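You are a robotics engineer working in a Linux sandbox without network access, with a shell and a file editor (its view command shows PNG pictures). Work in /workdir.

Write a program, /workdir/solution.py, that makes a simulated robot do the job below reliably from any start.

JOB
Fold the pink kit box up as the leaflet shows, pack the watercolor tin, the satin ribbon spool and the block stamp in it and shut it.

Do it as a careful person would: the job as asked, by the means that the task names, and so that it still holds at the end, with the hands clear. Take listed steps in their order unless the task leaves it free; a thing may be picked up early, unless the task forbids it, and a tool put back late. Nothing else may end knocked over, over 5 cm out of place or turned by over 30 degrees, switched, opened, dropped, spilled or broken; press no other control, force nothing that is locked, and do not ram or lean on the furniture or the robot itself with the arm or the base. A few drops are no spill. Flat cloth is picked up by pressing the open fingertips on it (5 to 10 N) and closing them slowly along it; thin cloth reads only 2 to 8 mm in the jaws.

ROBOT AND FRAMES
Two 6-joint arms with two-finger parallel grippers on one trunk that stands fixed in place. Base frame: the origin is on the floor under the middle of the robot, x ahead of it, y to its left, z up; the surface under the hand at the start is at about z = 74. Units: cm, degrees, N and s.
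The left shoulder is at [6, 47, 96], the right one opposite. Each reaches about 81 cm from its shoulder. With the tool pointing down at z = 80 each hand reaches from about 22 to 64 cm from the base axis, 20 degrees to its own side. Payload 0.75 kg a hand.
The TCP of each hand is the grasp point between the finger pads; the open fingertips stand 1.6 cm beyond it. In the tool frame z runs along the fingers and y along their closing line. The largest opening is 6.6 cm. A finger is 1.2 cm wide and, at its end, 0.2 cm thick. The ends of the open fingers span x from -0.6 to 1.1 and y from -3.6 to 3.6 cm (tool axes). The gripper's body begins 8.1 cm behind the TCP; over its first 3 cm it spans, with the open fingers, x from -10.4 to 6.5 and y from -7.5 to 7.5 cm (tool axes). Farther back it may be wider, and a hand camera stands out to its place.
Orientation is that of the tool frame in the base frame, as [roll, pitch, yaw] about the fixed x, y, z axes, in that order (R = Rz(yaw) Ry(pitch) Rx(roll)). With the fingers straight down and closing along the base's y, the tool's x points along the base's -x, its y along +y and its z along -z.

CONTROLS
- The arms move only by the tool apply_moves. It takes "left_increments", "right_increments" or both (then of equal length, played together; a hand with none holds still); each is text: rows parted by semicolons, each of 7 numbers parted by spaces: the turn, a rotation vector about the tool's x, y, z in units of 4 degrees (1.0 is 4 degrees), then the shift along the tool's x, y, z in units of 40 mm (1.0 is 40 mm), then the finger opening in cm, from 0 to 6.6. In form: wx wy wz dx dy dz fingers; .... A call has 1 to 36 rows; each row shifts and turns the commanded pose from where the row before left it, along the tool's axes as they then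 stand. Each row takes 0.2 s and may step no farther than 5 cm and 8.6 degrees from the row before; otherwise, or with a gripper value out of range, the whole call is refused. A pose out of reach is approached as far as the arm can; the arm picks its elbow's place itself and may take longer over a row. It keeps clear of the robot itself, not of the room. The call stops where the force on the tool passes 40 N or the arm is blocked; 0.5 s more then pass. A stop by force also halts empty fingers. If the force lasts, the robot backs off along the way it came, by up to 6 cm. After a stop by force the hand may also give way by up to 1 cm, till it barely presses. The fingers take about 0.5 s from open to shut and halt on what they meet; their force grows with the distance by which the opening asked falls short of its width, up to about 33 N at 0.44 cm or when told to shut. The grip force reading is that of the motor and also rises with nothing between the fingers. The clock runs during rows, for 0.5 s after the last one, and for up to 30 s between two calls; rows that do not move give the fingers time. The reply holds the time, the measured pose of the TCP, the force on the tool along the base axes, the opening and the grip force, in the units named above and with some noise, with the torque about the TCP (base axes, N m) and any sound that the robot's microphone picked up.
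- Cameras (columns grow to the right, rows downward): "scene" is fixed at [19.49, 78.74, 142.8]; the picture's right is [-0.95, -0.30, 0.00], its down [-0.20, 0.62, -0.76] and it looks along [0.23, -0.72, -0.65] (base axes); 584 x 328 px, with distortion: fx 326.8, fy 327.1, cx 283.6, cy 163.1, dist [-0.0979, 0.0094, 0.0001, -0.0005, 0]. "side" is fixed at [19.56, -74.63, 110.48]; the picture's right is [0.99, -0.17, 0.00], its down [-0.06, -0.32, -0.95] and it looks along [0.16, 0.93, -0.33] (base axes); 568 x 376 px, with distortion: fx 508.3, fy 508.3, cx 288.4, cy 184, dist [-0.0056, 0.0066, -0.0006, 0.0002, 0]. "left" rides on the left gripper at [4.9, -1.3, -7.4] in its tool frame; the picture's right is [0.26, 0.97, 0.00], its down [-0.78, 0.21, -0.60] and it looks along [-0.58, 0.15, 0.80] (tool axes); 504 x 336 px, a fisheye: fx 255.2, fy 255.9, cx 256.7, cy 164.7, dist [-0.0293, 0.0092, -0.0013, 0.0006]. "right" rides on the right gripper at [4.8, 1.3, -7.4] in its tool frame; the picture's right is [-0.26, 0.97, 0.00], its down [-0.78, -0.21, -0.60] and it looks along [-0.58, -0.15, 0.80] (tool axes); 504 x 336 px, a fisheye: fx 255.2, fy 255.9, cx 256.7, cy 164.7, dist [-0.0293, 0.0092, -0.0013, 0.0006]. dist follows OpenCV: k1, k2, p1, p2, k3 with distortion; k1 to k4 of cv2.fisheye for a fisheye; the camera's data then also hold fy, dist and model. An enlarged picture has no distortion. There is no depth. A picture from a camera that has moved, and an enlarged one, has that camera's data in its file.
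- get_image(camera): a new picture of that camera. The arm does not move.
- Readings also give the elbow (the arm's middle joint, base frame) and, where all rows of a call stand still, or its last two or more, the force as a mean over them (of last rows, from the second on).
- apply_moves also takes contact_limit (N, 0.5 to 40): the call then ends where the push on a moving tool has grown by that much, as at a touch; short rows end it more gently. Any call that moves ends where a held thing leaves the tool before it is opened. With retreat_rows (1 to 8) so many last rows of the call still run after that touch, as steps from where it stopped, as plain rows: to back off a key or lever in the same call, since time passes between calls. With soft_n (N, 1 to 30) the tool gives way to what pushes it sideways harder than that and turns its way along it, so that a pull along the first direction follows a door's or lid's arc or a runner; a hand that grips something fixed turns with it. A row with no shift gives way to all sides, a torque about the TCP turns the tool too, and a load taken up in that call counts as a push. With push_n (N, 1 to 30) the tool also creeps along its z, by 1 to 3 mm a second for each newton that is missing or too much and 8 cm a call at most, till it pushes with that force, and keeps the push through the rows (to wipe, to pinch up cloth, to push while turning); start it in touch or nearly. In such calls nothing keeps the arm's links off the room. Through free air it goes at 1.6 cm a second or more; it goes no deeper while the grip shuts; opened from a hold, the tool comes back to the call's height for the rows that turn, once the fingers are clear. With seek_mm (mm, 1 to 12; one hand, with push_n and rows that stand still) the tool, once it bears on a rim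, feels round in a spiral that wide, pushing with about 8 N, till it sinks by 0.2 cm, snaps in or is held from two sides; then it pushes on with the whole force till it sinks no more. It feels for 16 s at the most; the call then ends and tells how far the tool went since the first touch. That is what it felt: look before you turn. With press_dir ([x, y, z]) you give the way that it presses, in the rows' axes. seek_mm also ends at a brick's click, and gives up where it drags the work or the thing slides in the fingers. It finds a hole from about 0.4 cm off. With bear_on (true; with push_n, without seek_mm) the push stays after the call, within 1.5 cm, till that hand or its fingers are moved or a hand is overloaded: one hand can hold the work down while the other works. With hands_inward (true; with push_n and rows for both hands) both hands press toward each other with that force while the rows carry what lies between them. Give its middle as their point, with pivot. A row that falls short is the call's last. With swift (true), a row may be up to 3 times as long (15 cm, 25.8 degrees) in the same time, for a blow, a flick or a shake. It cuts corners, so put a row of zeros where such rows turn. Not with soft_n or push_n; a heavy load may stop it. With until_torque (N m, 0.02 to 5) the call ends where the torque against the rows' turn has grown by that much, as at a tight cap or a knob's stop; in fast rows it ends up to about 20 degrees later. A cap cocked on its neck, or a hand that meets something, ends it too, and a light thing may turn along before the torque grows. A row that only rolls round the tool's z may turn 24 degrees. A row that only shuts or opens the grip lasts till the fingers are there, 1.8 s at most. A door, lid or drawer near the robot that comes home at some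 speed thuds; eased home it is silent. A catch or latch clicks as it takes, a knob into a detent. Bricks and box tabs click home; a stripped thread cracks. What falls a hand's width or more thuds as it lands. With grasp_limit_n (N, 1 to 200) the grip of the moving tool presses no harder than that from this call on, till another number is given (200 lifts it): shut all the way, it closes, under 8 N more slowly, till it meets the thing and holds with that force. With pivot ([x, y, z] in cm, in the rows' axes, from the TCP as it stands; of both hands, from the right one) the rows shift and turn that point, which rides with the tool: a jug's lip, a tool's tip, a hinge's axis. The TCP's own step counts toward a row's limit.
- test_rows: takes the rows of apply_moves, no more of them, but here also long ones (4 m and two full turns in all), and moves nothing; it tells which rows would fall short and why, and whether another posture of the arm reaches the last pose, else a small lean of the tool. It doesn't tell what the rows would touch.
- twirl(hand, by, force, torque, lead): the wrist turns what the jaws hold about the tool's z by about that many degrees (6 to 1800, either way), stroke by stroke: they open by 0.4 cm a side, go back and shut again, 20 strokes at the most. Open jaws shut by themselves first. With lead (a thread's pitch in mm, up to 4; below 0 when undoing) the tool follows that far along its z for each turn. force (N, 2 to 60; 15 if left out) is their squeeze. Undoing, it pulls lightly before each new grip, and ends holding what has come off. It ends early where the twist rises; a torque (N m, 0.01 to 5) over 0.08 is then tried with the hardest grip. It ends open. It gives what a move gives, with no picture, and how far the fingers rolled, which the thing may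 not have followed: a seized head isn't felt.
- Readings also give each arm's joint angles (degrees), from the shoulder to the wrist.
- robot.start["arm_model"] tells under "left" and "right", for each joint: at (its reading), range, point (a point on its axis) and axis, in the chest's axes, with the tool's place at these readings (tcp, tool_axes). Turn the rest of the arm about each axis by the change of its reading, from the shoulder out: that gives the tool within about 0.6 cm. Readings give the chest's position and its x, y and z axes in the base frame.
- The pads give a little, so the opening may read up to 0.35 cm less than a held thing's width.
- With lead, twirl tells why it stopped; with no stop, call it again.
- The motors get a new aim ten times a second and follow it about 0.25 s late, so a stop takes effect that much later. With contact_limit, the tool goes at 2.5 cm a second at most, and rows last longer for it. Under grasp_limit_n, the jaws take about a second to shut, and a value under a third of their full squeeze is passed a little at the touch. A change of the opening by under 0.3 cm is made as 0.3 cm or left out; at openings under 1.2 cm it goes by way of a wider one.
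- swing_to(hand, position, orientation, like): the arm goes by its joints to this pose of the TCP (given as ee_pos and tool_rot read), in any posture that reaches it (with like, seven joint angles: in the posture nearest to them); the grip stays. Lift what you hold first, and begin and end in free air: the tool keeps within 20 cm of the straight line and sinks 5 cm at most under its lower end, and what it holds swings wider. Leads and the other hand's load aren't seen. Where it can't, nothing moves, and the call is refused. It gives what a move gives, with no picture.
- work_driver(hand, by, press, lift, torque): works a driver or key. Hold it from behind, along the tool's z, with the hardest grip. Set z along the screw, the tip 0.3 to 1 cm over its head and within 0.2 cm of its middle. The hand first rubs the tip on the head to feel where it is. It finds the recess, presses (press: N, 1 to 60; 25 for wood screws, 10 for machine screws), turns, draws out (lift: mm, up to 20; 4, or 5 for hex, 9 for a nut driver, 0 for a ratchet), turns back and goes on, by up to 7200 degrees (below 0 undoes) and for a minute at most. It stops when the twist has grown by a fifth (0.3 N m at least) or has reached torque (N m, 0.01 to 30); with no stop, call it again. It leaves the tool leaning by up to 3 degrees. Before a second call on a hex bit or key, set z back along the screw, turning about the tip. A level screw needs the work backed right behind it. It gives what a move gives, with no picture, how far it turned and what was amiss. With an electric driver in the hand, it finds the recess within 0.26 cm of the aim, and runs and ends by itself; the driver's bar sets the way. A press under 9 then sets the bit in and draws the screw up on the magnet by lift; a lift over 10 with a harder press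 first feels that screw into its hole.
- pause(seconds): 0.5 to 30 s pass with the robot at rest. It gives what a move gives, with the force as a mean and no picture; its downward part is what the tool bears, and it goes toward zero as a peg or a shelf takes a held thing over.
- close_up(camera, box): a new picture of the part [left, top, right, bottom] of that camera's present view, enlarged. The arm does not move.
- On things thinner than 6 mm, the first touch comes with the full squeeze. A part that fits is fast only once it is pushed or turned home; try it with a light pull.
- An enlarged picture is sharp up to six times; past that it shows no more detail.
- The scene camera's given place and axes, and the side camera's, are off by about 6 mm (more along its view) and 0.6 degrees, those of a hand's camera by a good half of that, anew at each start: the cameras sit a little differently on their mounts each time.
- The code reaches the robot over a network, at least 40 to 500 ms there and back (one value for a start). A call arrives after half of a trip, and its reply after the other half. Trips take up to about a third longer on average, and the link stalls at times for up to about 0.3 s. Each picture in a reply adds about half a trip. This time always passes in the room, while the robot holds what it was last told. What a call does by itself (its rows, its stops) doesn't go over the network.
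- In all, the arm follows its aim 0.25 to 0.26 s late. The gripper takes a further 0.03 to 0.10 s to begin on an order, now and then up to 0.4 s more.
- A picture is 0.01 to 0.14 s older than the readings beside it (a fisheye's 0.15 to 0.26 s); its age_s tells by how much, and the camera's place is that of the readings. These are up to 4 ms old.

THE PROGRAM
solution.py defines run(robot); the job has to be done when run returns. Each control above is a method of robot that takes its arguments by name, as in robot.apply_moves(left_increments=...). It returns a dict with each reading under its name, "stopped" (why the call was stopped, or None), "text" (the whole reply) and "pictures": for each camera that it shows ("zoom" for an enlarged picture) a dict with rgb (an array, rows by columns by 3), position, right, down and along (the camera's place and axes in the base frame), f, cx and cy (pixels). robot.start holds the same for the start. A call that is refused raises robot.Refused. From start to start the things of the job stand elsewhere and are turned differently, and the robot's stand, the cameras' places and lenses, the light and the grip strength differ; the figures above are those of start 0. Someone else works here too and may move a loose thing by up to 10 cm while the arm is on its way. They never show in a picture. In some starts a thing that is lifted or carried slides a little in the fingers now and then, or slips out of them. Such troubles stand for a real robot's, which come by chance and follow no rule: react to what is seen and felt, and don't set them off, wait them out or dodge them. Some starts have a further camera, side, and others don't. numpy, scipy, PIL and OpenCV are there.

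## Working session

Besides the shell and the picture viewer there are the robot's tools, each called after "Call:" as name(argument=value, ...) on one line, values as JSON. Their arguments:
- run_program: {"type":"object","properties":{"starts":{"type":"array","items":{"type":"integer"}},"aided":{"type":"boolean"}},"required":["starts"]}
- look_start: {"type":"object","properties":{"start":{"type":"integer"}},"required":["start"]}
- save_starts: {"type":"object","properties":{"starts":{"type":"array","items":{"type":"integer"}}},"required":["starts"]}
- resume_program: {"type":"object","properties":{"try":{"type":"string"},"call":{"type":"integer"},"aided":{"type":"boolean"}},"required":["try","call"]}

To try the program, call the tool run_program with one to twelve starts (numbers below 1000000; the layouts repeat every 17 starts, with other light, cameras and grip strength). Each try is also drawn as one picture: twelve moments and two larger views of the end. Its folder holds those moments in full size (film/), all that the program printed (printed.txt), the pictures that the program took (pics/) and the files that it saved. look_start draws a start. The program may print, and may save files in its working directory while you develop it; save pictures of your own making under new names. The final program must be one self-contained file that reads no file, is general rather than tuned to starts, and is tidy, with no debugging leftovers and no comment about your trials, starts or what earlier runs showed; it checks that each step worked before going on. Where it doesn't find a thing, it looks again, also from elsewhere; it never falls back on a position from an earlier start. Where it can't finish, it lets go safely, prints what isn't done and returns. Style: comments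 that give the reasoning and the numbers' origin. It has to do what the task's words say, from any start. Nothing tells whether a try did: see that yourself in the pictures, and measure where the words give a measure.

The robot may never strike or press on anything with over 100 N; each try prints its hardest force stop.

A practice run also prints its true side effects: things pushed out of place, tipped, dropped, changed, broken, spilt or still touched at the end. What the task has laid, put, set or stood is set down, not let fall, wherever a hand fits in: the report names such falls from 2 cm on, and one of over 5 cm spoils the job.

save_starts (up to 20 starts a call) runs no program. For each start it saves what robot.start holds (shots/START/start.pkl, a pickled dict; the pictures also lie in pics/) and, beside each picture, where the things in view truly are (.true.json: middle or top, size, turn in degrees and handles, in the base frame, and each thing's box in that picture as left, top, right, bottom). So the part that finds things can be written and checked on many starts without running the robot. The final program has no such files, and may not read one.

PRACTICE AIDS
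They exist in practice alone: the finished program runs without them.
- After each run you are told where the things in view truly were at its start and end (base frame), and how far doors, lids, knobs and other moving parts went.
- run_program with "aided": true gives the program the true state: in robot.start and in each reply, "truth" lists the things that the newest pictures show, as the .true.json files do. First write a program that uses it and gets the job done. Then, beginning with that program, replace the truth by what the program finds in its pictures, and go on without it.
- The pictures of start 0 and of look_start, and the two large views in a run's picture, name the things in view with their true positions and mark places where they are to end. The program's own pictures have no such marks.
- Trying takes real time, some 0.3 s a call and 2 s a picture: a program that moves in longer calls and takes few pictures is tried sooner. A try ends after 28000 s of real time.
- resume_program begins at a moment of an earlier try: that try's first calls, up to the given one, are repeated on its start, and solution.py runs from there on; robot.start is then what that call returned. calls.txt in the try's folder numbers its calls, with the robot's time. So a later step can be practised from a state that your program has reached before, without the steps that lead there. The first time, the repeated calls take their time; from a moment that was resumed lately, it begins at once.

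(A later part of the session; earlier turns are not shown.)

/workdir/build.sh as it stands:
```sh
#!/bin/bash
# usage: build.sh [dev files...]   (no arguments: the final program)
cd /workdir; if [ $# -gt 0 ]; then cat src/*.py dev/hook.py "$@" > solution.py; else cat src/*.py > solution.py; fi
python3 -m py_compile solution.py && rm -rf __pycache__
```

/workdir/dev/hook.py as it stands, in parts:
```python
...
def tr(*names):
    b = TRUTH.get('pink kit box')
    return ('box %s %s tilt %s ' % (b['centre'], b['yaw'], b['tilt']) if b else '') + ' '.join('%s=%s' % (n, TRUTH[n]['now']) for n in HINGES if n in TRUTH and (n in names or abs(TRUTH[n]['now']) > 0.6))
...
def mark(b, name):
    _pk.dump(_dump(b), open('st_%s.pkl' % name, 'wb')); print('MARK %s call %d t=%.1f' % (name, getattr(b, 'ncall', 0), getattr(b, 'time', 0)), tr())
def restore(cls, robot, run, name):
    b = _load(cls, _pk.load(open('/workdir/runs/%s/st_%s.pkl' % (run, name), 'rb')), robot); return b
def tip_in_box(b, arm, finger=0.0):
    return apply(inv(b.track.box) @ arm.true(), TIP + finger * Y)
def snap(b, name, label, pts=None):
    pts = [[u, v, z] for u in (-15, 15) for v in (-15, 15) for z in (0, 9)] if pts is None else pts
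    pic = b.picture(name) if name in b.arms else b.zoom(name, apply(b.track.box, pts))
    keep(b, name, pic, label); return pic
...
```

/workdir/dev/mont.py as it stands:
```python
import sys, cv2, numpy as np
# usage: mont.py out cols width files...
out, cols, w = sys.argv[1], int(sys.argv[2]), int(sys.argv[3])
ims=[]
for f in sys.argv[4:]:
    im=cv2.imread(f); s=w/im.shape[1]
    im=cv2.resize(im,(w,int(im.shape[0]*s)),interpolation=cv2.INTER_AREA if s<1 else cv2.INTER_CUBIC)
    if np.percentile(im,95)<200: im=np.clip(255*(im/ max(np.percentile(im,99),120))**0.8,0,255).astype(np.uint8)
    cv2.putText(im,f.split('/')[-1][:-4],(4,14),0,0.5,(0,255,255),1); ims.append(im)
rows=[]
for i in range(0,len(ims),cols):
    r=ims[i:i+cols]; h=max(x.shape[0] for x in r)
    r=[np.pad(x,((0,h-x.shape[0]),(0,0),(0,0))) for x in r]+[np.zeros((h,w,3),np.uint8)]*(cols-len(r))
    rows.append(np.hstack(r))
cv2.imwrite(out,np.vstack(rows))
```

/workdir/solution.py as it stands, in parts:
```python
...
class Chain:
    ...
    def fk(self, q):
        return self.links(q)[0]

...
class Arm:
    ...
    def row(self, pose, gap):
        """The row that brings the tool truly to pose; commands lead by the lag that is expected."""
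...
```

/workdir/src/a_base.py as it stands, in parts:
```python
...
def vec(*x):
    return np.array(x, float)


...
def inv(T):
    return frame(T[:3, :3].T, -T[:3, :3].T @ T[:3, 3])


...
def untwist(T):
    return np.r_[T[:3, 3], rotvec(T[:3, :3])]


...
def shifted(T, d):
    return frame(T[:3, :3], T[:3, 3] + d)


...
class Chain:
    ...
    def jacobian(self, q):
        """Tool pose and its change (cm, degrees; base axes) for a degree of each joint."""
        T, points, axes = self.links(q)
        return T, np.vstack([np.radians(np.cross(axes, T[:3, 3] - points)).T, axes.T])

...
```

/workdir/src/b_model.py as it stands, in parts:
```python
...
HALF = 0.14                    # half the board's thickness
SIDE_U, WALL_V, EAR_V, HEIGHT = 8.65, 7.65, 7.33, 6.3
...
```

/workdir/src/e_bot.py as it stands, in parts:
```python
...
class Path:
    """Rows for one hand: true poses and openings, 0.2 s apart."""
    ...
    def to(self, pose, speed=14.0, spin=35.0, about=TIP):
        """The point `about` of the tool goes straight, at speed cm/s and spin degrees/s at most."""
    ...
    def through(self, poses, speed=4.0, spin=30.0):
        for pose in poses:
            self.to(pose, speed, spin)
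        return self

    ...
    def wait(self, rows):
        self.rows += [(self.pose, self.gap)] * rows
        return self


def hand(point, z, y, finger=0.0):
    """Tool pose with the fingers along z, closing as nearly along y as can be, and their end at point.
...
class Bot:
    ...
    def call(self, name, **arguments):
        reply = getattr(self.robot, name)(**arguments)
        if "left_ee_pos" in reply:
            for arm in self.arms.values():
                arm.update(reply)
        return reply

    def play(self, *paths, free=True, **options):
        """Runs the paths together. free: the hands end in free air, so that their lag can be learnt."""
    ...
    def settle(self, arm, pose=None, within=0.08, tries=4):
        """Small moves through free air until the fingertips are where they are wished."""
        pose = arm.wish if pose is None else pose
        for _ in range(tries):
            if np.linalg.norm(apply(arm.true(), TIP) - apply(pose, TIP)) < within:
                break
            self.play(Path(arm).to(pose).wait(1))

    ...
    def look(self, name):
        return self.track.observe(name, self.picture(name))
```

View /workdir/pics/m.png

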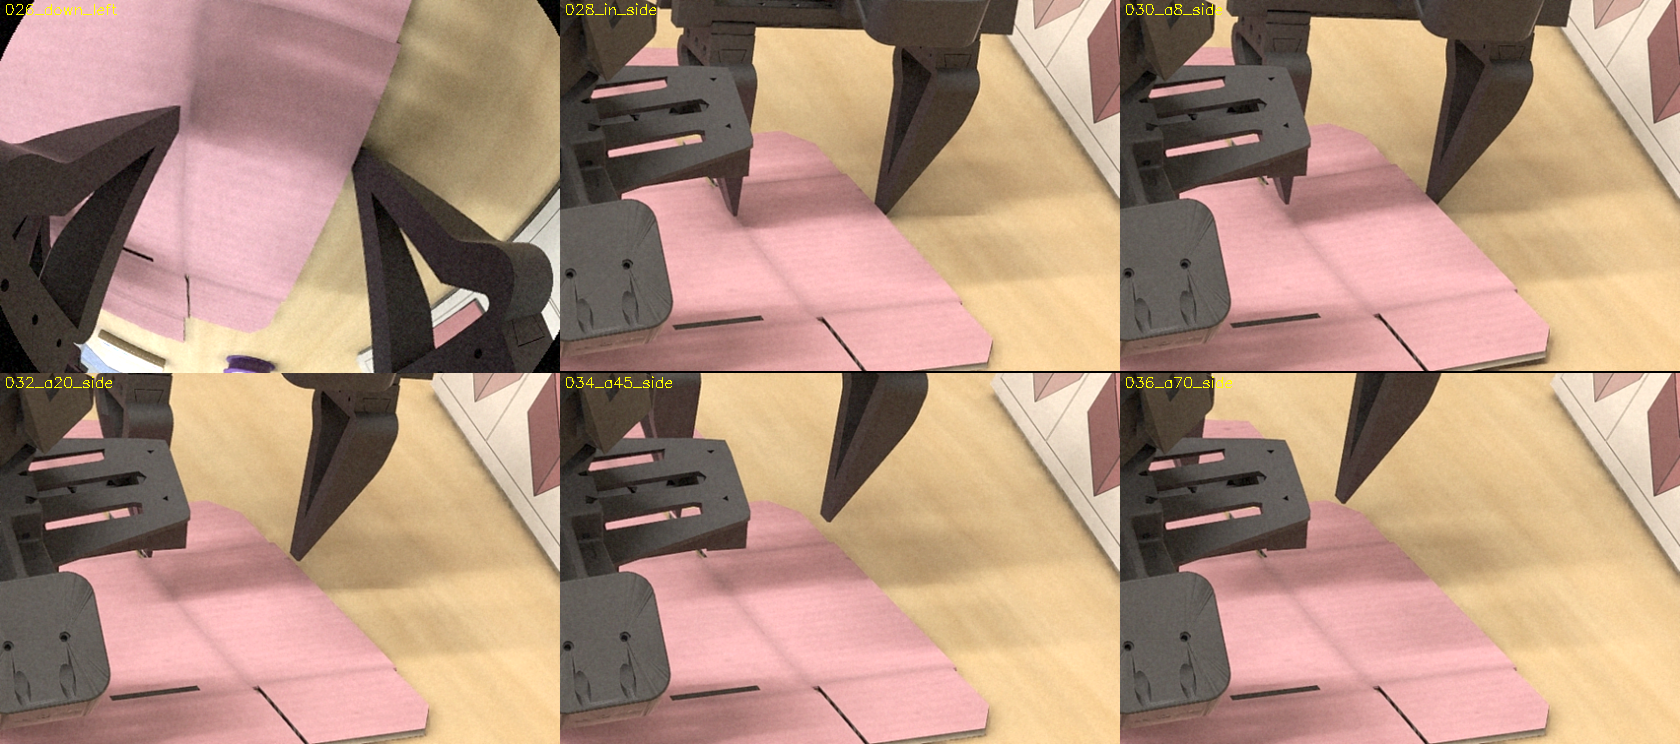

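```bash
cd /workdir; cat > dev/x2.py <<'EOF'
def run(robot):
    b = restore(Bot, robot, '007_start5', 'cal')
    B = b.track.box
    def H(p, z, y, f=0): return B @ hand(vec(*p), vec(*z), vec(*y), f)
    L, R = b.left, b.right
    hold = H((-4, -1, HALF), (0, 0.6, -1), (1, 0, 0))
    zt = (-0.12, 0, -1)
    def at(r, th, v=-1):
        return H((SIDE_U + r * np.cos(np.radians(th)), v, r * np.sin(np.radians(th)) - HALF), zt, (1, 0, 0), 3.3)
    b.play(Path(R).to(shifted(hold, 2 * Z)).to(shifted(hold, 0.4 * Z), 3).wait(1), Path(L).to(shifted(at(6.55, 0), 4 * Z)).to(shifted(at(6.55, 0), 0.8 * Z), 4).wait(1))
    print(b.look('left'), b.look('right'))
    B = b.track.box
    b.settle(L, shifted(at(6.5, 0), 0.5 * Z)); b.settle(R)
    b.play(Path(R).to(shifted(hold, -1.0 * Z), 2).wait(2), free=False)
    print('hold', tip_in_box(b, R))
    b.play(Path(L).to(shifted(at(6.5, 0), -0.0 * Z), 1.5).wait(1), free=False)
    print('down', tip_in_box(b, L, 3.3))
    b.play(Path(L).to(at(5.6, 0), 1.5).wait(1), free=False)
    print('in', tip_in_box(b, L, 3.3))
    pts = [[u, v, z] for u in (4, 18) for v in (-8, 8) for z in (0, 7)]
    snap(b, 'scene', 'in', pts); print(tr('sideR'))
    t0 = 0
    for t1 in (8, 20, 45, 70):
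        b.play(Path(L).through([at(5.6 - 0.012 * t, t) for t in np.linspace(t0, t1, 6)[1:]], 2).wait(1), free=False); t0 = t1
        snap(b, 'scene', 'a%d' % t1, pts)
        print(t1, tip_in_box(b, L, 3.3), tr('sideR'))
    snap(b, 'left', 'end')
    mark(b, 'up')
EOF
./build.sh dev/x2.py
```

```text
(no output)
```

Call:
resume_program(try="007_start5", call=12, aided=true)

```text
start 5: the program crashed; ended at 18 s after 0 calls; force stops 0; side effects: none; picture: runs/009_start5/film.png
truly, at the start (base frame, cm): pink kit box middle [38.0, 11.0, 74.1], turned 1.0 degrees; watercolor tin middle [38.4, -21.9, 74.8], turned 172.0 degrees; pink kit box inside top [38.0, 11.2, 74.3], turned 1.0 degrees; satin ribbon spool middle [53.6, -11.0, 74.8], turned -19.0 degrees; block stamp middle [56.0, -22.8, 74.8], turned -151.0 degrees; pink kit box inner wall middle [38.3, -6.8, 74.1], turned to -0.0 degrees (shut 90.0, open 0.0); pink kit box left side middle [26.2, 10.8, 74.1], turned to -0.0 degrees (shut 90.0, open 0.0); pink kit box wall top middle [38.3, -3.3, 74.1], turned to -0.0 degrees (shut 90.0, open 0.0); pink kit box left front ear middle [26.4, 0.5, 74.1], turned to -0.0 degrees (shut 90.0, open 0.0); pink kit box front wall middle [38.2, 0.2, 74.1], turned to -0.0 degrees (shut 90.0, open 0.0); pink kit box left back ear middle [26.0, 21.0, 74.1], turned to 0.0 degrees (shut 90.0, open 0.0); pink kit box back wall middle [37.8, 21.8, 74.1], turned to -0.0 degrees (shut 90.0, open 0.0); pink kit box right front ear middle [50.0, 1.0, 74.1], turned to -0.0 degrees (shut 90.0, open 0.0); pink kit box right side middle [49.8, 11.2, 74.1], turned to -0.0 degrees (shut 90.0, open 0.0); pink kit box left lid wing middle [27.0, 32.3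, 74.1], turned to 0.0 degrees (shut 90.0, open 0.0); pink kit box right back ear middle [49.6, 21.5, 74.1], turned to 0.0 degrees (shut 90.0, open 0.0)
truly, at the end (base frame, cm): pink kit box middle [38.0, 11.0, 74.1], turned 1.0 degrees; watercolor tin middle [38.4, -21.9, 74.8], turned 172.0 degrees; pink kit box inside top [38.0, 11.2, 74.3], turned 1.0 degrees; satin ribbon spool middle [53.6, -11.0, 74.8], turned -19.0 degrees; block stamp middle [56.0, -22.8, 74.8], turned -151.0 degrees; pink kit box left lid wing middle [27.0, 32.3, 74.1], turned to 0.0 degrees (shut 90.0, open 0.0); pink kit box inner wall middle [38.3, -6.8, 74.1], turned to -0.0 degrees (shut 90.0, open 0.0); pink kit box lid middle [37.6, 32.1, 74.1], turned to 0.0 degrees (shut 90.0, open 0.0); pink kit box wall top middle [38.3, -3.3, 74.1], turned to -0.0 degrees (shut 90.0, open 0.0); pink kit box front wall middle [38.2, 0.2, 74.1], turned to -0.0 degrees (shut 90.0, open 0.0); pink kit box left front ear middle [26.4, 0.5, 74.1], turned to -0.0 degrees (shut 90.0, open 0.0); pink kit box lid flap middle [37.4, 41.9, 74.1], turned to -0.0 degrees (shut 90.0, open 0.0); pink kit box back wall middle [37.8, 21.8, 74.1], turned to -0.0 degrees (shut 90.0, open 0.0); pink kit box left back ear middle [26.0, 21.0, 74.1], turned to 0.0 degrees (shut 90.0, open 0.0); pink kit box right lid wing middle [48.1, 32.7, 74.1], turned to 0.0 degrees (shut 90.0, open 0.0); pink kit box right front ear middle [50.0, 1.0, 74.1], turned to -0.0 degrees (shut 90.0, open 0.0)
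truly, parts that move: pink kit box inner wall turns from 90 (shut) to 0 (open) degrees: -0 at the start, -0 to -0 on the way, -0 at the end; pink kit box left side turns from 90 (shut) to 0 (open) degrees: -0 at the start, -0 to -0 on the way, -0 at the end; pink kit box wall top turns from 90 (shut) to 0 (open) degrees: -0 at the start, -0 to -0 on the way, -0 at the end; pink kit box left front ear turns from 90 (shut) to 0 (open) degrees: -0 at the start, -0 to -0 on the way, -0 at the end; pink kit box front wall turns from 90 (shut) to 0 (open) degrees: -0 at the start, -0 to -0 on the way, -0 at the end; pink kit box left back ear turns from 90 (shut) to 0 (open) degrees: 0 at the start, 0 to 0 on the way, 0 at the end; pink kit box back wall turns from 90 (shut) to 0 (open) degrees: -0 at the start, -0 to -0 on the way, -0 at the end; pink kit box right front ear turns from 90 (shut) to 0 (open) degrees: -0 at the start, -0 to -0 on the way, -0 at the end
Traceback (most recent call last):
  File "solution.py", line 778, in run
    b.play(Path(R).to(shifted(hold, 2 * Z)).to(shifted(hold, 0.4 * Z), 3).wait(1), Path(L).to(shifted(at(6.55, 0), 4 * Z)).to(shifted(at(6.55, 0), 0.8 * Z), 4).wait(1))
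    ~~~~~~^^^^^^^^^^^^^^^^^^^^^^^^^^^^^^^^^^^^^^^^^^^^^^^^^^^^^^^^^^^^^^^^^^^^^^^^^^^^^^^^^^^^^^^^^^^^^^^^^^^^^^^^^^^^^^^^^^^^^^^^^^^^^^^^^^^^^^^^^^^^^^^^^^^^^^^^^^^^^^
  File "solution.py", line 682, in play
    rows = {p.arm.side + "_increments": ";".join(p.arm.row(*p.rows[i]) for i in part) for p in paths}
                                        ~~~~~~~~^^^^^^^^^^^^^^^^^^^^^^^^^^^^^^^^^^^^^
  File "solution.py", line 682, in <genexpr>
    rows = {p.arm.side + "_increments": ";".join(p.arm.row(*p.rows[i]) for i in part) for p in paths}
                                                 ~~~~~~~~~^^^^^^^^^^^^
  File "solution.py", line 414, in row
    raise Trouble("the %s hand cannot reach %s" % (self.side, np.round(pose[:3, 3], 1)))
<run_path>.Trouble: the left hand cannot reach [50.2 10.  76.8]
```

```bash
cd /workdir; cat > m.sh <<'EOF'
#!/bin/bash
# montage of the newest run's snaps: m.sh [cols] [width] [pattern]
cd /workdir; R=${RUN:-$(ls -d runs/* | tail -1)}; python3 dev/mont.py pics/m.png ${1:-3} ${2:-500} $(ls $R/s/*.png | grep -E "${3:-.}")
EOF
chmod +x m.sh; ./m.sh 3 450
```

```text
ls: cannot access 'runs/009_start5/s/*.png': No such file or directory
Traceback (most recent call last):
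  File "/workdir/dev/mont.py", line 15, in <module>
    cv2.imwrite(out,np.vstack(rows))
                    ~~~~~~~~~^^^^^^
ValueError: need at least one array to concatenate
```

View /workdir/pics/m.png

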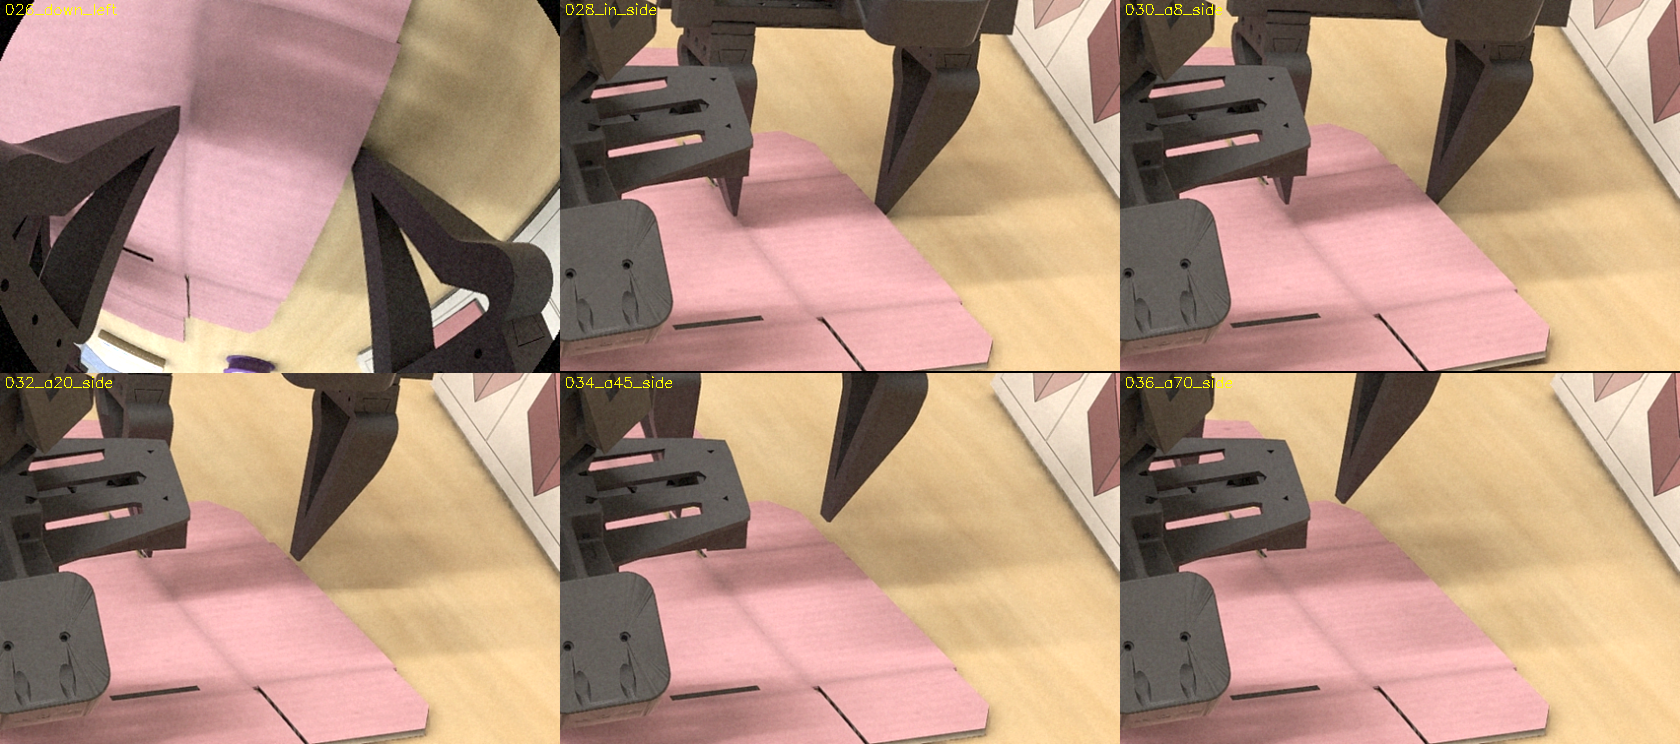

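```bash
cd /workdir; cat > dev/dry.py <<'EOF'
"""Dry run of solution.py: perfect arms, no pictures. Reports reach use and clearances."""
import sys, os, pickle, numpy as np
os.makedirs('/tmp/dry', exist_ok=True); os.chdir('/tmp/dry')
g = {'__name__': 'dry'}; exec(compile(open('/workdir/solution.py').read(), 'solution.py', 'exec'), g)
Bot, Arm = g['Bot'], g['Arm']
stat = {'t': 0, 'calls': 0}
def play(self, *paths, free=True, **kw):
    n = max(len(p.rows) for p in paths); stat['t'] += n * 0.2 + 0.8; stat['calls'] += 1
    for p in paths: p.wait(n - len(p.rows))
    for i in range(n):
        for p in paths:
            a = p.arm; q0 = a.q_wish.copy(); a.row(*p.rows[i]); a.q = a.q_wish.copy(); a.read = a.chain.fk(a.q); a.opening = a.gap
            m = np.minimum(a.q - a.chain.lo, a.chain.hi - a.q)
            if m.min() < 4 or a.q[2] < 25 or np.abs(a.q - q0).max() > 16:
                k = (a.side, stat['calls'])
                if k not in stat: stat[k] = 1; print('  !! joints', a.side, 'call', stat['calls'], 'row', i, np.round(a.q), 'step %.0f' % np.abs(a.q - q0).max())
        if 'dry_check' in g: g['dry_check'](self, stat)
    return {}
Bot.play = play
Bot.look = lambda *a, **k: (1, 0)
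Bot.settle = lambda self, arm, pose=None, **k: pose is None or play(self, g['Path'](arm).to(pose))
Bot.call = lambda *a, **k: {}
g['snap'] = lambda *a, **k: None; g['mark'] = lambda *a, **k: None; g['DRY'] = True
class R: start = None
if len(sys.argv) > 1: R.start = pickle.load(open('/workdir/shots/%s/start.pkl' % sys.argv[1], 'rb'))
out = sys.stdout
g['print'] = lambda *a, **k: None
g['run'](R()); print('dry ok: %d moves, %.0f s' % (stat['calls'], stat['t']))
EOF
sed -i 's/zt = (-0.12, 0, -1)/zt = (-0.12, -0.3, -1)/; s/v=-1)/v=1)/; s/H((-4, -1, HALF)/H((-4, 1, HALF)/' dev/x2.py; ./build.sh dev/x2.py; python3 dev/dry.py
```

```text
dry ok: 9 moves, 21 s
```

Call:
resume_program(try="007_start5", call=12, aided=true)

```text
start 5: the program ran to its end; ended at 44 s after 23 calls; force stops 0; side effects: kit box is still touched; picture: runs/010_start5/film.png
truly, at the start (base frame, cm): pink kit box middle [38.0, 11.0, 74.1], turned 1.0 degrees; watercolor tin middle [38.4, -21.9, 74.8], turned 172.0 degrees; pink kit box inside top [38.0, 11.2, 74.3], turned 1.0 degrees; satin ribbon spool middle [53.6, -11.0, 74.8], turned -19.0 degrees; block stamp middle [56.0, -22.8, 74.8], turned -151.0 degrees; pink kit box inner wall middle [38.3, -6.8, 74.1], turned to -0.0 degrees (shut 90.0, open 0.0); pink kit box left side middle [26.2, 10.8, 74.1], turned to -0.0 degrees (shut 90.0, open 0.0); pink kit box wall top middle [38.3, -3.3, 74.1], turned to -0.0 degrees (shut 90.0, open 0.0); pink kit box left front ear middle [26.4, 0.5, 74.1], turned to -0.0 degrees (shut 90.0, open 0.0); pink kit box front wall middle [38.2, 0.2, 74.1], turned to -0.0 degrees (shut 90.0, open 0.0); pink kit box left back ear middle [26.0, 21.0, 74.1], turned to 0.0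 degrees (shut 90.0, open 0.0); pink kit box back wall middle [37.8, 21.8, 74.1], turned to -0.0 degrees (shut 90.0, open 0.0); pink kit box right front ear middle [50.0, 1.0, 74.1], turned to -0.0 degrees (shut 90.0, open 0.0); pink kit box right side middle [49.8, 11.2, 74.1], turned to -0.0 degrees (shut 90.0, open 0.0); pink kit box left lid wing middle [27.0, 32.3, 74.1], turned to 0.0 degrees (shut 90.0, open 0.0); pink kit box right back ear middle [49.6, 21.5, 74.1], turned to 0.0 degrees (shut 90.0, open 0.0)
truly, at the end (base frame, cm): pink kit box middle [37.7, 11.8, 74.1], turned 2.0 degrees; watercolor tin middle [38.4, -21.9, 74.8], turned 172.0 degrees; pink kit box inside top [37.7, 11.9, 74.3], turned 2.0 degrees; satin ribbon spool middle [53.6, -11.0, 74.8], turned -19.0 degrees; block stamp middle [56.0, -22.8, 74.8], turned -151.0 degrees; pink kit box right side middle [49.5, 12.2, 74.2], turned to 0.0 degrees (shut 90.0, open 0.0); pink kit box left side middle [25.9, 11.3, 74.2], turned to 0.1 degrees (shut 90.0, open 0.0); pink kit box front wall middle [38.1, 0.9, 74.2], turned to 0.0 degrees (shut 90.0, open 0.0); pink kit box back wall middle [37.3, 22.6, 74.1], turned to 0.0 degrees (shut 90.0, open 0.0); pink kit box right back ear middle [49.1, 22.5, 74.2], turned to 0.0 degrees (shut 90.0, open 0.0); pink kit box left front ear middle [26.3, 1.0, 74.2], turned to 0.0 degrees (shut 90.0, open 0.0); pink kit box left back ear middle [25.6, 21.6, 74.2], turned to 0.0 degrees (shut 90.0, open 0.0); pink kit box right front ear middle [49.9, 1.9, 74.2], turned to 0.0 degrees (shut 90.0, open 0.0); pink kit box wall top middle [38.3, -2.6, 74.2], turned to -0.0 degrees (shut 90.0, open 0.0); pink kit box inner wall middle [38.4, -6.0, 74.2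], turned to -0.0 degrees (shut 90.0, open 0.0); pink kit box lid middle [36.9, 32.9, 74.1], turned to -0.0 degrees (shut 90.0, open 0.0)
truly, parts that move: pink kit box inner wall turns from 90 (shut) to 0 (open) degrees: -0 at the start, -0 to -0 on the way, -0 at the end; pink kit box left side turns from 90 (shut) to 0 (open) degrees: -0 at the start, -0 to 0.1 on the way, 0.1 at the end; pink kit box wall top turns from 90 (shut) to 0 (open) degrees: -0 at the start, -0 to -0 on the way, -0 at the end; pink kit box left front ear turns from 90 (shut) to 0 (open) degrees: -0 at the start, -0 to -0 on the way, 0 at the end; pink kit box front wall turns from 90 (shut) to 0 (open) degrees: -0 at the start, -0 to -0 on the way, 0 at the end; pink kit box left back ear turns from 90 (shut) to 0 (open) degrees: 0 at the start, 0 to 0 on the way, 0 at the end; pink kit box back wall turns from 90 (shut) to 0 (open) degrees: -0 at the start, -0 to -0 on the way, 0 at the end; pink kit box right front ear turns from 90 (shut) to 0 (open) degrees: -0 at the start, -0 to -0 on the way, 0 at the end
(np.float64(1.0), 82) (np.float64(1.0), 39)
hold [-3.73  1.54  0.31]
down [15.17  0.98 -0.04]
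in [14.89  1.32 -0.05]
box [38.0, 11.5, 74.1] 1.0 tilt 0 sideR=0.2
8 [14.65  1.64  0.41] box [37.8, 11.7, 74.2] 2.0 tilt 0 sideR=4.5
20 [13.65  1.03  1.32] box [37.7, 11.7, 74.1] 2.0 tilt 0 sideR=0.0
45 [12.4   1.29  3.13] box [37.7, 11.7, 74.1] 2.0 tilt 0 sideR=0.0
70 [10.38  1.17  4.14] box [37.7, 11.8, 74.1] 2.0 tilt 0 sideR=0.0
MARK up call 35 t=43.8 box [37.7, 11.8, 74.1] 2.0 tilt 0
```

```bash
cd /workdir; cat > dev/x3.py <<'EOF'
def run(robot):
    b = restore(Bot, robot, '007_start5', 'cal')
    B = b.track.box
    def H(p, z, y, f=0): return B @ hand(vec(*p), vec(*z), vec(*y), f)
    L = b.left
    T = H((0, 14, HALF), (0, -0.3, -1), (1, 0, 0))
    b.play(Path(L).to(shifted(T, 2 * Z)).to(shifted(T, 0.4 * Z), 3).wait(1))
    b.play(Path(L).to(shifted(T, -1.5 * Z), 2).wait(2), free=False)
    if 'DRY' in globals(): return
    q0 = L.q_cmd.copy(); rng = np.random.default_rng(1); log = []
    for k in range(40):
        q = q0 + rng.uniform(-1, 1, 6) * vec(1.5, 0.8, 0.8, 2, 1.5, 4)
        new = L.chain.fk(q); x = untwist(inv(L.cmd) @ new); L.cmd = new
        row = ' '.join('%.5f' % v for v in (*x[3:] / 8, *x[:3] / 8, 6.6))
        r = b.call('apply_moves', left_increments=row + ';' + row + ';0 0 0 0 0 0 6.6' * 4)
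        if r['stopped']: print(r['text']); break
        log.append((q, L.q.copy(), r['left_mean force'], r['left_wrist_torque'], L.chain.jacobian(L.q)[1]))
    _pk.dump(log, open('log.pkl', 'wb'))
EOF
./build.sh dev/x3.py; python3 dev/dry.py
```

```text
dry ok: 2 moves, 7 s
```

Call:
resume_program(try="007_start5", call=12)

```text
start 5: the program crashed; ended at 24 s after 2 calls; force stops 1, the hardest at 41 N; side effects: kit box lid is still touched; picture: runs/011_start5/film.png
truly, at the start (base frame, cm): pink kit box middle [38.0, 11.0, 74.1], turned 1.0 degrees; watercolor tin middle [38.4, -21.9, 74.8], turned 172.0 degrees; pink kit box inside top [38.0, 11.2, 74.3], turned 1.0 degrees; satin ribbon spool middle [53.6, -11.0, 74.8], turned -19.0 degrees; block stamp middle [56.0, -22.8, 74.8], turned -151.0 degrees; pink kit box inner wall middle [38.3, -6.8, 74.1], turned to -0.0 degrees (shut 90.0, open 0.0); pink kit box left side middle [26.2, 10.8, 74.1], turned to -0.0 degrees (shut 90.0, open 0.0); pink kit box wall top middle [38.3, -3.3, 74.1], turned to -0.0 degrees (shut 90.0, open 0.0); pink kit box left front ear middle [26.4, 0.5, 74.1], turned to -0.0 degrees (shut 90.0, open 0.0); pink kit box front wall middle [38.2, 0.2, 74.1], turned to -0.0 degrees (shut 90.0, open 0.0); pink kit box left back ear middle [26.0, 21.0, 74.1], turned to 0.0 degrees (shut 90.0, open 0.0); pink kit box back wall middle [37.8, 21.8, 74.1], turned to -0.0 degrees (shut 90.0, open 0.0); pink kit box right front ear middle [50.0, 1.0, 74.1], turned to -0.0 degrees (shut 90.0, open 0.0); pink kit box right side middle [49.8, 11.2, 74.1], turned to -0.0 degrees (shut 90.0, open 0.0); pink kit box left lid wing middle [27.0, 32.3, 74.1],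 turned to 0.0 degrees (shut 90.0, open 0.0); pink kit box right back ear middle [49.6, 21.5, 74.1], turned to 0.0 degrees (shut 90.0, open 0.0)
truly, at the end (base frame, cm): pink kit box middle [38.1, 10.9, 74.2], turned 1.0 degrees; watercolor tin middle [38.4, -21.9, 74.8], turned 172.0 degrees; pink kit box inside top [38.1, 11.0, 74.3], turned 1.0 degrees; satin ribbon spool middle [53.6, -11.0, 74.8], turned -19.0 degrees; block stamp middle [56.0, -22.8, 74.8], turned -151.0 degrees; pink kit box back wall middle [37.9, 21.7, 74.1], turned to -0.0 degrees (shut 90.0, open 0.0); pink kit box lid middle [37.7, 32.0, 74.1], turned to 0.0 degrees (shut 90.0, open 0.0); pink kit box right back ear middle [49.7, 21.4, 74.2], turned to -0.0 degrees (shut 90.0, open 0.0); pink kit box left back ear middle [26.1, 20.9, 74.2], turned to 0.0 degrees (shut 90.0, open 0.0); pink kit box right lid wing middle [48.3, 32.6, 74.2], turned to 0.1 degrees (shut 90.0, open 0.0); pink kit box left lid wing middle [27.1, 32.1, 74.2], turned to 0.2 degrees (shut 90.0, open 0.0); pink kit box inner wall middle [38.5, -6.9, 74.2], turned to -0.0 degrees (shut 90.0, open 0.0); pink kit box wall top middle [38.5, -3.4, 74.2], turned to -0.0 degrees (shut 90.0, open 0.0); pink kit box front wall middle [38.4, 0.0, 74.2], turned to 0.0 degrees (shut 90.0, open 0.0); pink kit box left front ear middle [26.6, 0.3, 74.2], turned to 0.0 degrees (shut 90.0, open 0.0); pink kit box lid flap middle [37.5, 41.8, 74.2], turned to -0.0 degrees (shut 90.0, open 0.0)
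truly, parts that move: pink kit box inner wall turns from 90 (shut) to 0 (open) degrees: -0 at the start, -0 to -0 on the way, -0 at the end; pink kit box left side turns from 90 (shut) to 0 (open) degrees: -0 at the start, -0 to -0 on the way, -0 at the end; pink kit box wall top turns from 90 (shut) to 0 (open) degrees: -0 at the start, -0 to -0 on the way, -0 at the end; pink kit box left front ear turns from 90 (shut) to 0 (open) degrees: -0 at the start, -0 to -0 on the way, 0 at the end; pink kit box front wall turns from 90 (shut) to 0 (open) degrees: -0 at the start, -0 to -0 on the way, 0 at the end; pink kit box left back ear turns from 90 (shut) to 0 (open) degrees: 0 at the start, 0 to 0 on the way, 0 at the end; pink kit box back wall turns from 90 (shut) to 0 (open) degrees: -0 at the start, -0 to -0 on the way, -0 at the end; pink kit box right front ear turns from 90 (shut) to 0 (open) degrees: -0 at the start, -0 to -0 on the way, -0 at the end
Traceback (most recent call last):
  File "solution.py", line 776, in run
    b.play(Path(L).to(shifted(T, -1.5 * Z), 2).wait(2), free=False)
    ~~~~~~^^^^^^^^^^^^^^^^^^^^^^^^^^^^^^^^^^^^^^^^^^^^^^^^^^^^^^^^^
  File "solution.py", line 687, in play
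    raise Trouble("a move was stopped: " + str(reply["stopped"]))
<run_path>.Trouble: a move was stopped: stopped in row 6 (left hand): the force on the tool passed its limit at 41 N (the readings are from after the stop); the commanded pose is now the measured one
```

```bash
cd /workdir; python3 - <<'EOF'
import pickle,numpy as np,glob
np.set_printoptions(linewidth=200,suppress=True,precision=2)
L=pickle.load(open(sorted(glob.glob('runs/*'))[-1]+'/log.pkl','rb'))
lag=np.array([l[1]-l[0] for l in L]); W=np.array([np.r_[l[2],l[3]] for l in L]); 
tau=np.array([l[4].T@np.r_[np.array(l[2])/100*180/np.pi,l[3]] for l in L])
A=np.c_[lag,np.ones(len(L))]
x=np.linalg.lstsq(A,tau,rcond=None)[0]; print('lag sd',lag.std(0)); print(x.T); print((tau-A@x).std(0))
x=np.linalg.lstsq(A,W,rcond=None)[0]; print(x.T); print((W-A@x).std(0))
J=L[0][4].copy(); J[:3]*=180/np.pi/100; print(np.linalg.inv(J.T)); print(W.mean(0))
EOF
```

```text
Traceback (most recent call last):
  File "<stdin>", line 3, in <module>
FileNotFoundError: [Errno 2] No such file or directory: 'runs/011_start5/log.pkl'
```

```bash
cd /workdir; sed -i 's/-1.5 \* Z/-0.5 * Z/; s/vec(1.5, 0.8, 0.8, 2, 1.5, 4)/vec(1.0, 0.5, 0.5, 1.5, 1.0, 3)/' dev/x3.py; ./build.sh dev/x3.py; cat > dev/an_k.py <<'EOF'
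import pickle,numpy as np,glob
np.set_printoptions(linewidth=200,suppress=True,precision=2)
L=pickle.load(open(sorted(glob.glob('/workdir/runs/*'))[-1]+'/log.pkl','rb'))
lag=np.array([l[1]-l[0] for l in L]); W=np.array([np.r_[l[2],l[3]] for l in L]); 
tau=np.array([l[4].T@np.r_[np.array(l[2])/100*180/np.pi,l[3]] for l in L])
A=np.c_[lag,np.ones(len(L))]
x=np.linalg.lstsq(A,tau,rcond=None)[0]; print('lag sd',lag.std(0)); print(x.T); print((tau-A@x).std(0))
x=np.linalg.lstsq(A,W,rcond=None)[0]; print(x.T); print((W-A@x).std(0))
J=L[0][4].copy(); J[:3]*=180/np.pi/100; print(np.linalg.inv(J.T)); print(W.mean(0))
EOF
```

```text
(no output)
```

Call:
resume_program(try="007_start5", call=12)

```text
start 5: the program ran to its end; ended at 95 s after 42 calls; force stops 0; side effects: kit box lid is still touched; picture: runs/012_start5/film.png
truly, at the start (base frame, cm): pink kit box middle [38.0, 11.0, 74.1], turned 1.0 degrees; watercolor tin middle [38.4, -21.9, 74.8], turned 172.0 degrees; pink kit box inside top [38.0, 11.2, 74.3], turned 1.0 degrees; satin ribbon spool middle [53.6, -11.0, 74.8], turned -19.0 degrees; block stamp middle [56.0, -22.8, 74.8], turned -151.0 degrees; pink kit box inner wall middle [38.3, -6.8, 74.1], turned to -0.0 degrees (shut 90.0, open 0.0); pink kit box left side middle [26.2, 10.8, 74.1], turned to -0.0 degrees (shut 90.0, open 0.0); pink kit box wall top middle [38.3, -3.3, 74.1], turned to -0.0 degrees (shut 90.0, open 0.0); pink kit box left front ear middle [26.4, 0.5, 74.1], turned to -0.0 degrees (shut 90.0, open 0.0); pink kit box front wall middle [38.2, 0.2, 74.1], turned to -0.0 degrees (shut 90.0, open 0.0); pink kit box left back ear middle [26.0, 21.0, 74.1], turned to 0.0 degrees (shut 90.0, open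 0.0); pink kit box back wall middle [37.8, 21.8, 74.1], turned to -0.0 degrees (shut 90.0, open 0.0); pink kit box right front ear middle [50.0, 1.0, 74.1], turned to -0.0 degrees (shut 90.0, open 0.0); pink kit box right side middle [49.8, 11.2, 74.1], turned to -0.0 degrees (shut 90.0, open 0.0); pink kit box left lid wing middle [27.0, 32.3, 74.1], turned to 0.0 degrees (shut 90.0, open 0.0); pink kit box right back ear middle [49.6, 21.5, 74.1], turned to 0.0 degrees (shut 90.0, open 0.0)
truly, at the end (base frame, cm): pink kit box middle [38.6, 10.7, 74.2], turned 2.0 degrees; watercolor tin middle [38.4, -21.9, 74.8], turned 172.0 degrees; pink kit box inside top [38.6, 10.8, 74.3], turned 2.0 degrees; satin ribbon spool middle [53.6, -11.0, 74.8], turned -19.0 degrees; block stamp middle [56.0, -22.8, 74.8], turned -151.0 degrees; pink kit box back wall middle [38.3, 21.5, 74.1], turned to -0.0 degrees (shut 90.0, open 0.0); pink kit box lid middle [38.0, 31.8, 74.1], turned to 0.0 degrees (shut 90.0, open 0.0); pink kit box right back ear middle [50.1, 21.3, 74.2], turned to 0.0 degrees (shut 90.0, open 0.0); pink kit box left back ear middle [26.5, 20.6, 74.2], turned to -0.0 degrees (shut 90.0, open 0.0); pink kit box right lid wing middle [48.6, 32.4, 74.2], turned to 0.1 degrees (shut 90.0, open 0.0); pink kit box left lid wing middle [27.4, 31.8, 74.2], turned to 0.1 degrees (shut 90.0, open 0.0); pink kit box wall top middle [39.0, -3.7, 74.2], turned to -0.0 degrees (shut 90.0, open 0.0); pink kit box inner wall middle [39.1, -7.1, 74.2], turned to -0.0 degrees (shut 90.0, open 0.0); pink kit box front wall middle [38.9, -0.2, 74.2], turned to 0.0 degrees (shut 90.0, open 0.0); pink kit box lid flap middle [37.7, 41.6, 74.2], turned to -0.0 degrees (shut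 90.0, open 0.0); pink kit box left front ear middle [27.1, 0.1, 74.2], turned to 0.0 degrees (shut 90.0, open 0.0)
truly, parts that move: pink kit box inner wall turns from 90 (shut) to 0 (open) degrees: -0 at the start, -0 to -0 on the way, -0 at the end; pink kit box left side turns from 90 (shut) to 0 (open) degrees: -0 at the start, -0 to -0 on the way, -0 at the end; pink kit box wall top turns from 90 (shut) to 0 (open) degrees: -0 at the start, -0 to -0 on the way, -0 at the end; pink kit box left front ear turns from 90 (shut) to 0 (open) degrees: -0 at the start, -0 to -0 on the way, 0 at the end; pink kit box front wall turns from 90 (shut) to 0 (open) degrees: -0 at the start, -0 to -0 on the way, 0 at the end; pink kit box left back ear turns from 90 (shut) to 0 (open) degrees: 0 at the start, 0 to 0 on the way, -0 at the end; pink kit box back wall turns from 90 (shut) to 0 (open) degrees: -0 at the start, -0 to -0 on the way, -0 at the end; pink kit box right front ear turns from 90 (shut) to 0 (open) degrees: -0 at the start, -0 to -0 on the way, -0 at the end
```

```bash
cd /workdir; python3 dev/an_k.py
```

```text
lag sd [0.6  0.28 0.25 0.42 0.46 0.76]
[[ 1.18 -0.18  0.38  0.21 -0.02 -0.01 -0.41]
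 [ 0.33  3.45  1.74 -0.6  -1.55  0.11  0.75]
 [ 0.3   0.48  3.35 -0.81  1.13  0.26  0.71]
 [ 0.2  -0.05 -0.29  0.33 -0.12  0.12 -0.18]
 [ 0.17 -0.8   1.44 -0.02  1.39  0.07 -0.19]
 [-0.04  0.07  0.04  0.13  0.    0.14  0.02]]
[0.14 0.55 0.82 0.11 0.33 0.06]
[[ -1.97   2.95  -6.42   1.23  -3.83  -0.74  -0.91]
 [ -2.4   -1.84   3.23  -1.67   3.2    0.05   1.51]
 [ -1.02 -11.1   -0.47   1.15   7.9   -0.03  -1.99]
 [ -0.03  -0.09  -0.    -0.03   0.1   -0.02  -0.02]
 [ -0.21  -0.11   0.14   0.26   0.54  -0.03  -0.34]
 [  0.02   0.11   0.     0.06  -0.16   0.16   0.12]]
[2.06 1.14 1.74 0.06 0.2  0.09]
[[-1.22  1.74 -3.7  -1.64  2.04  0.76]
 [-2.45 -0.86  1.84  0.62 -0.12 -3.14]
 [-0.   -2.79  0.11 -2.13  2.3   2.54]
 [ 0.47  0.   -0.34 -2.08  0.16  2.33]
 [-0.23  0.35 -0.71 -0.27  1.33  0.4 ]
 [ 0.05 -0.11  0.23  0.16 -0.41  0.83]]
[-1.7   1.32 14.04  0.08  0.37 -0.06]
```

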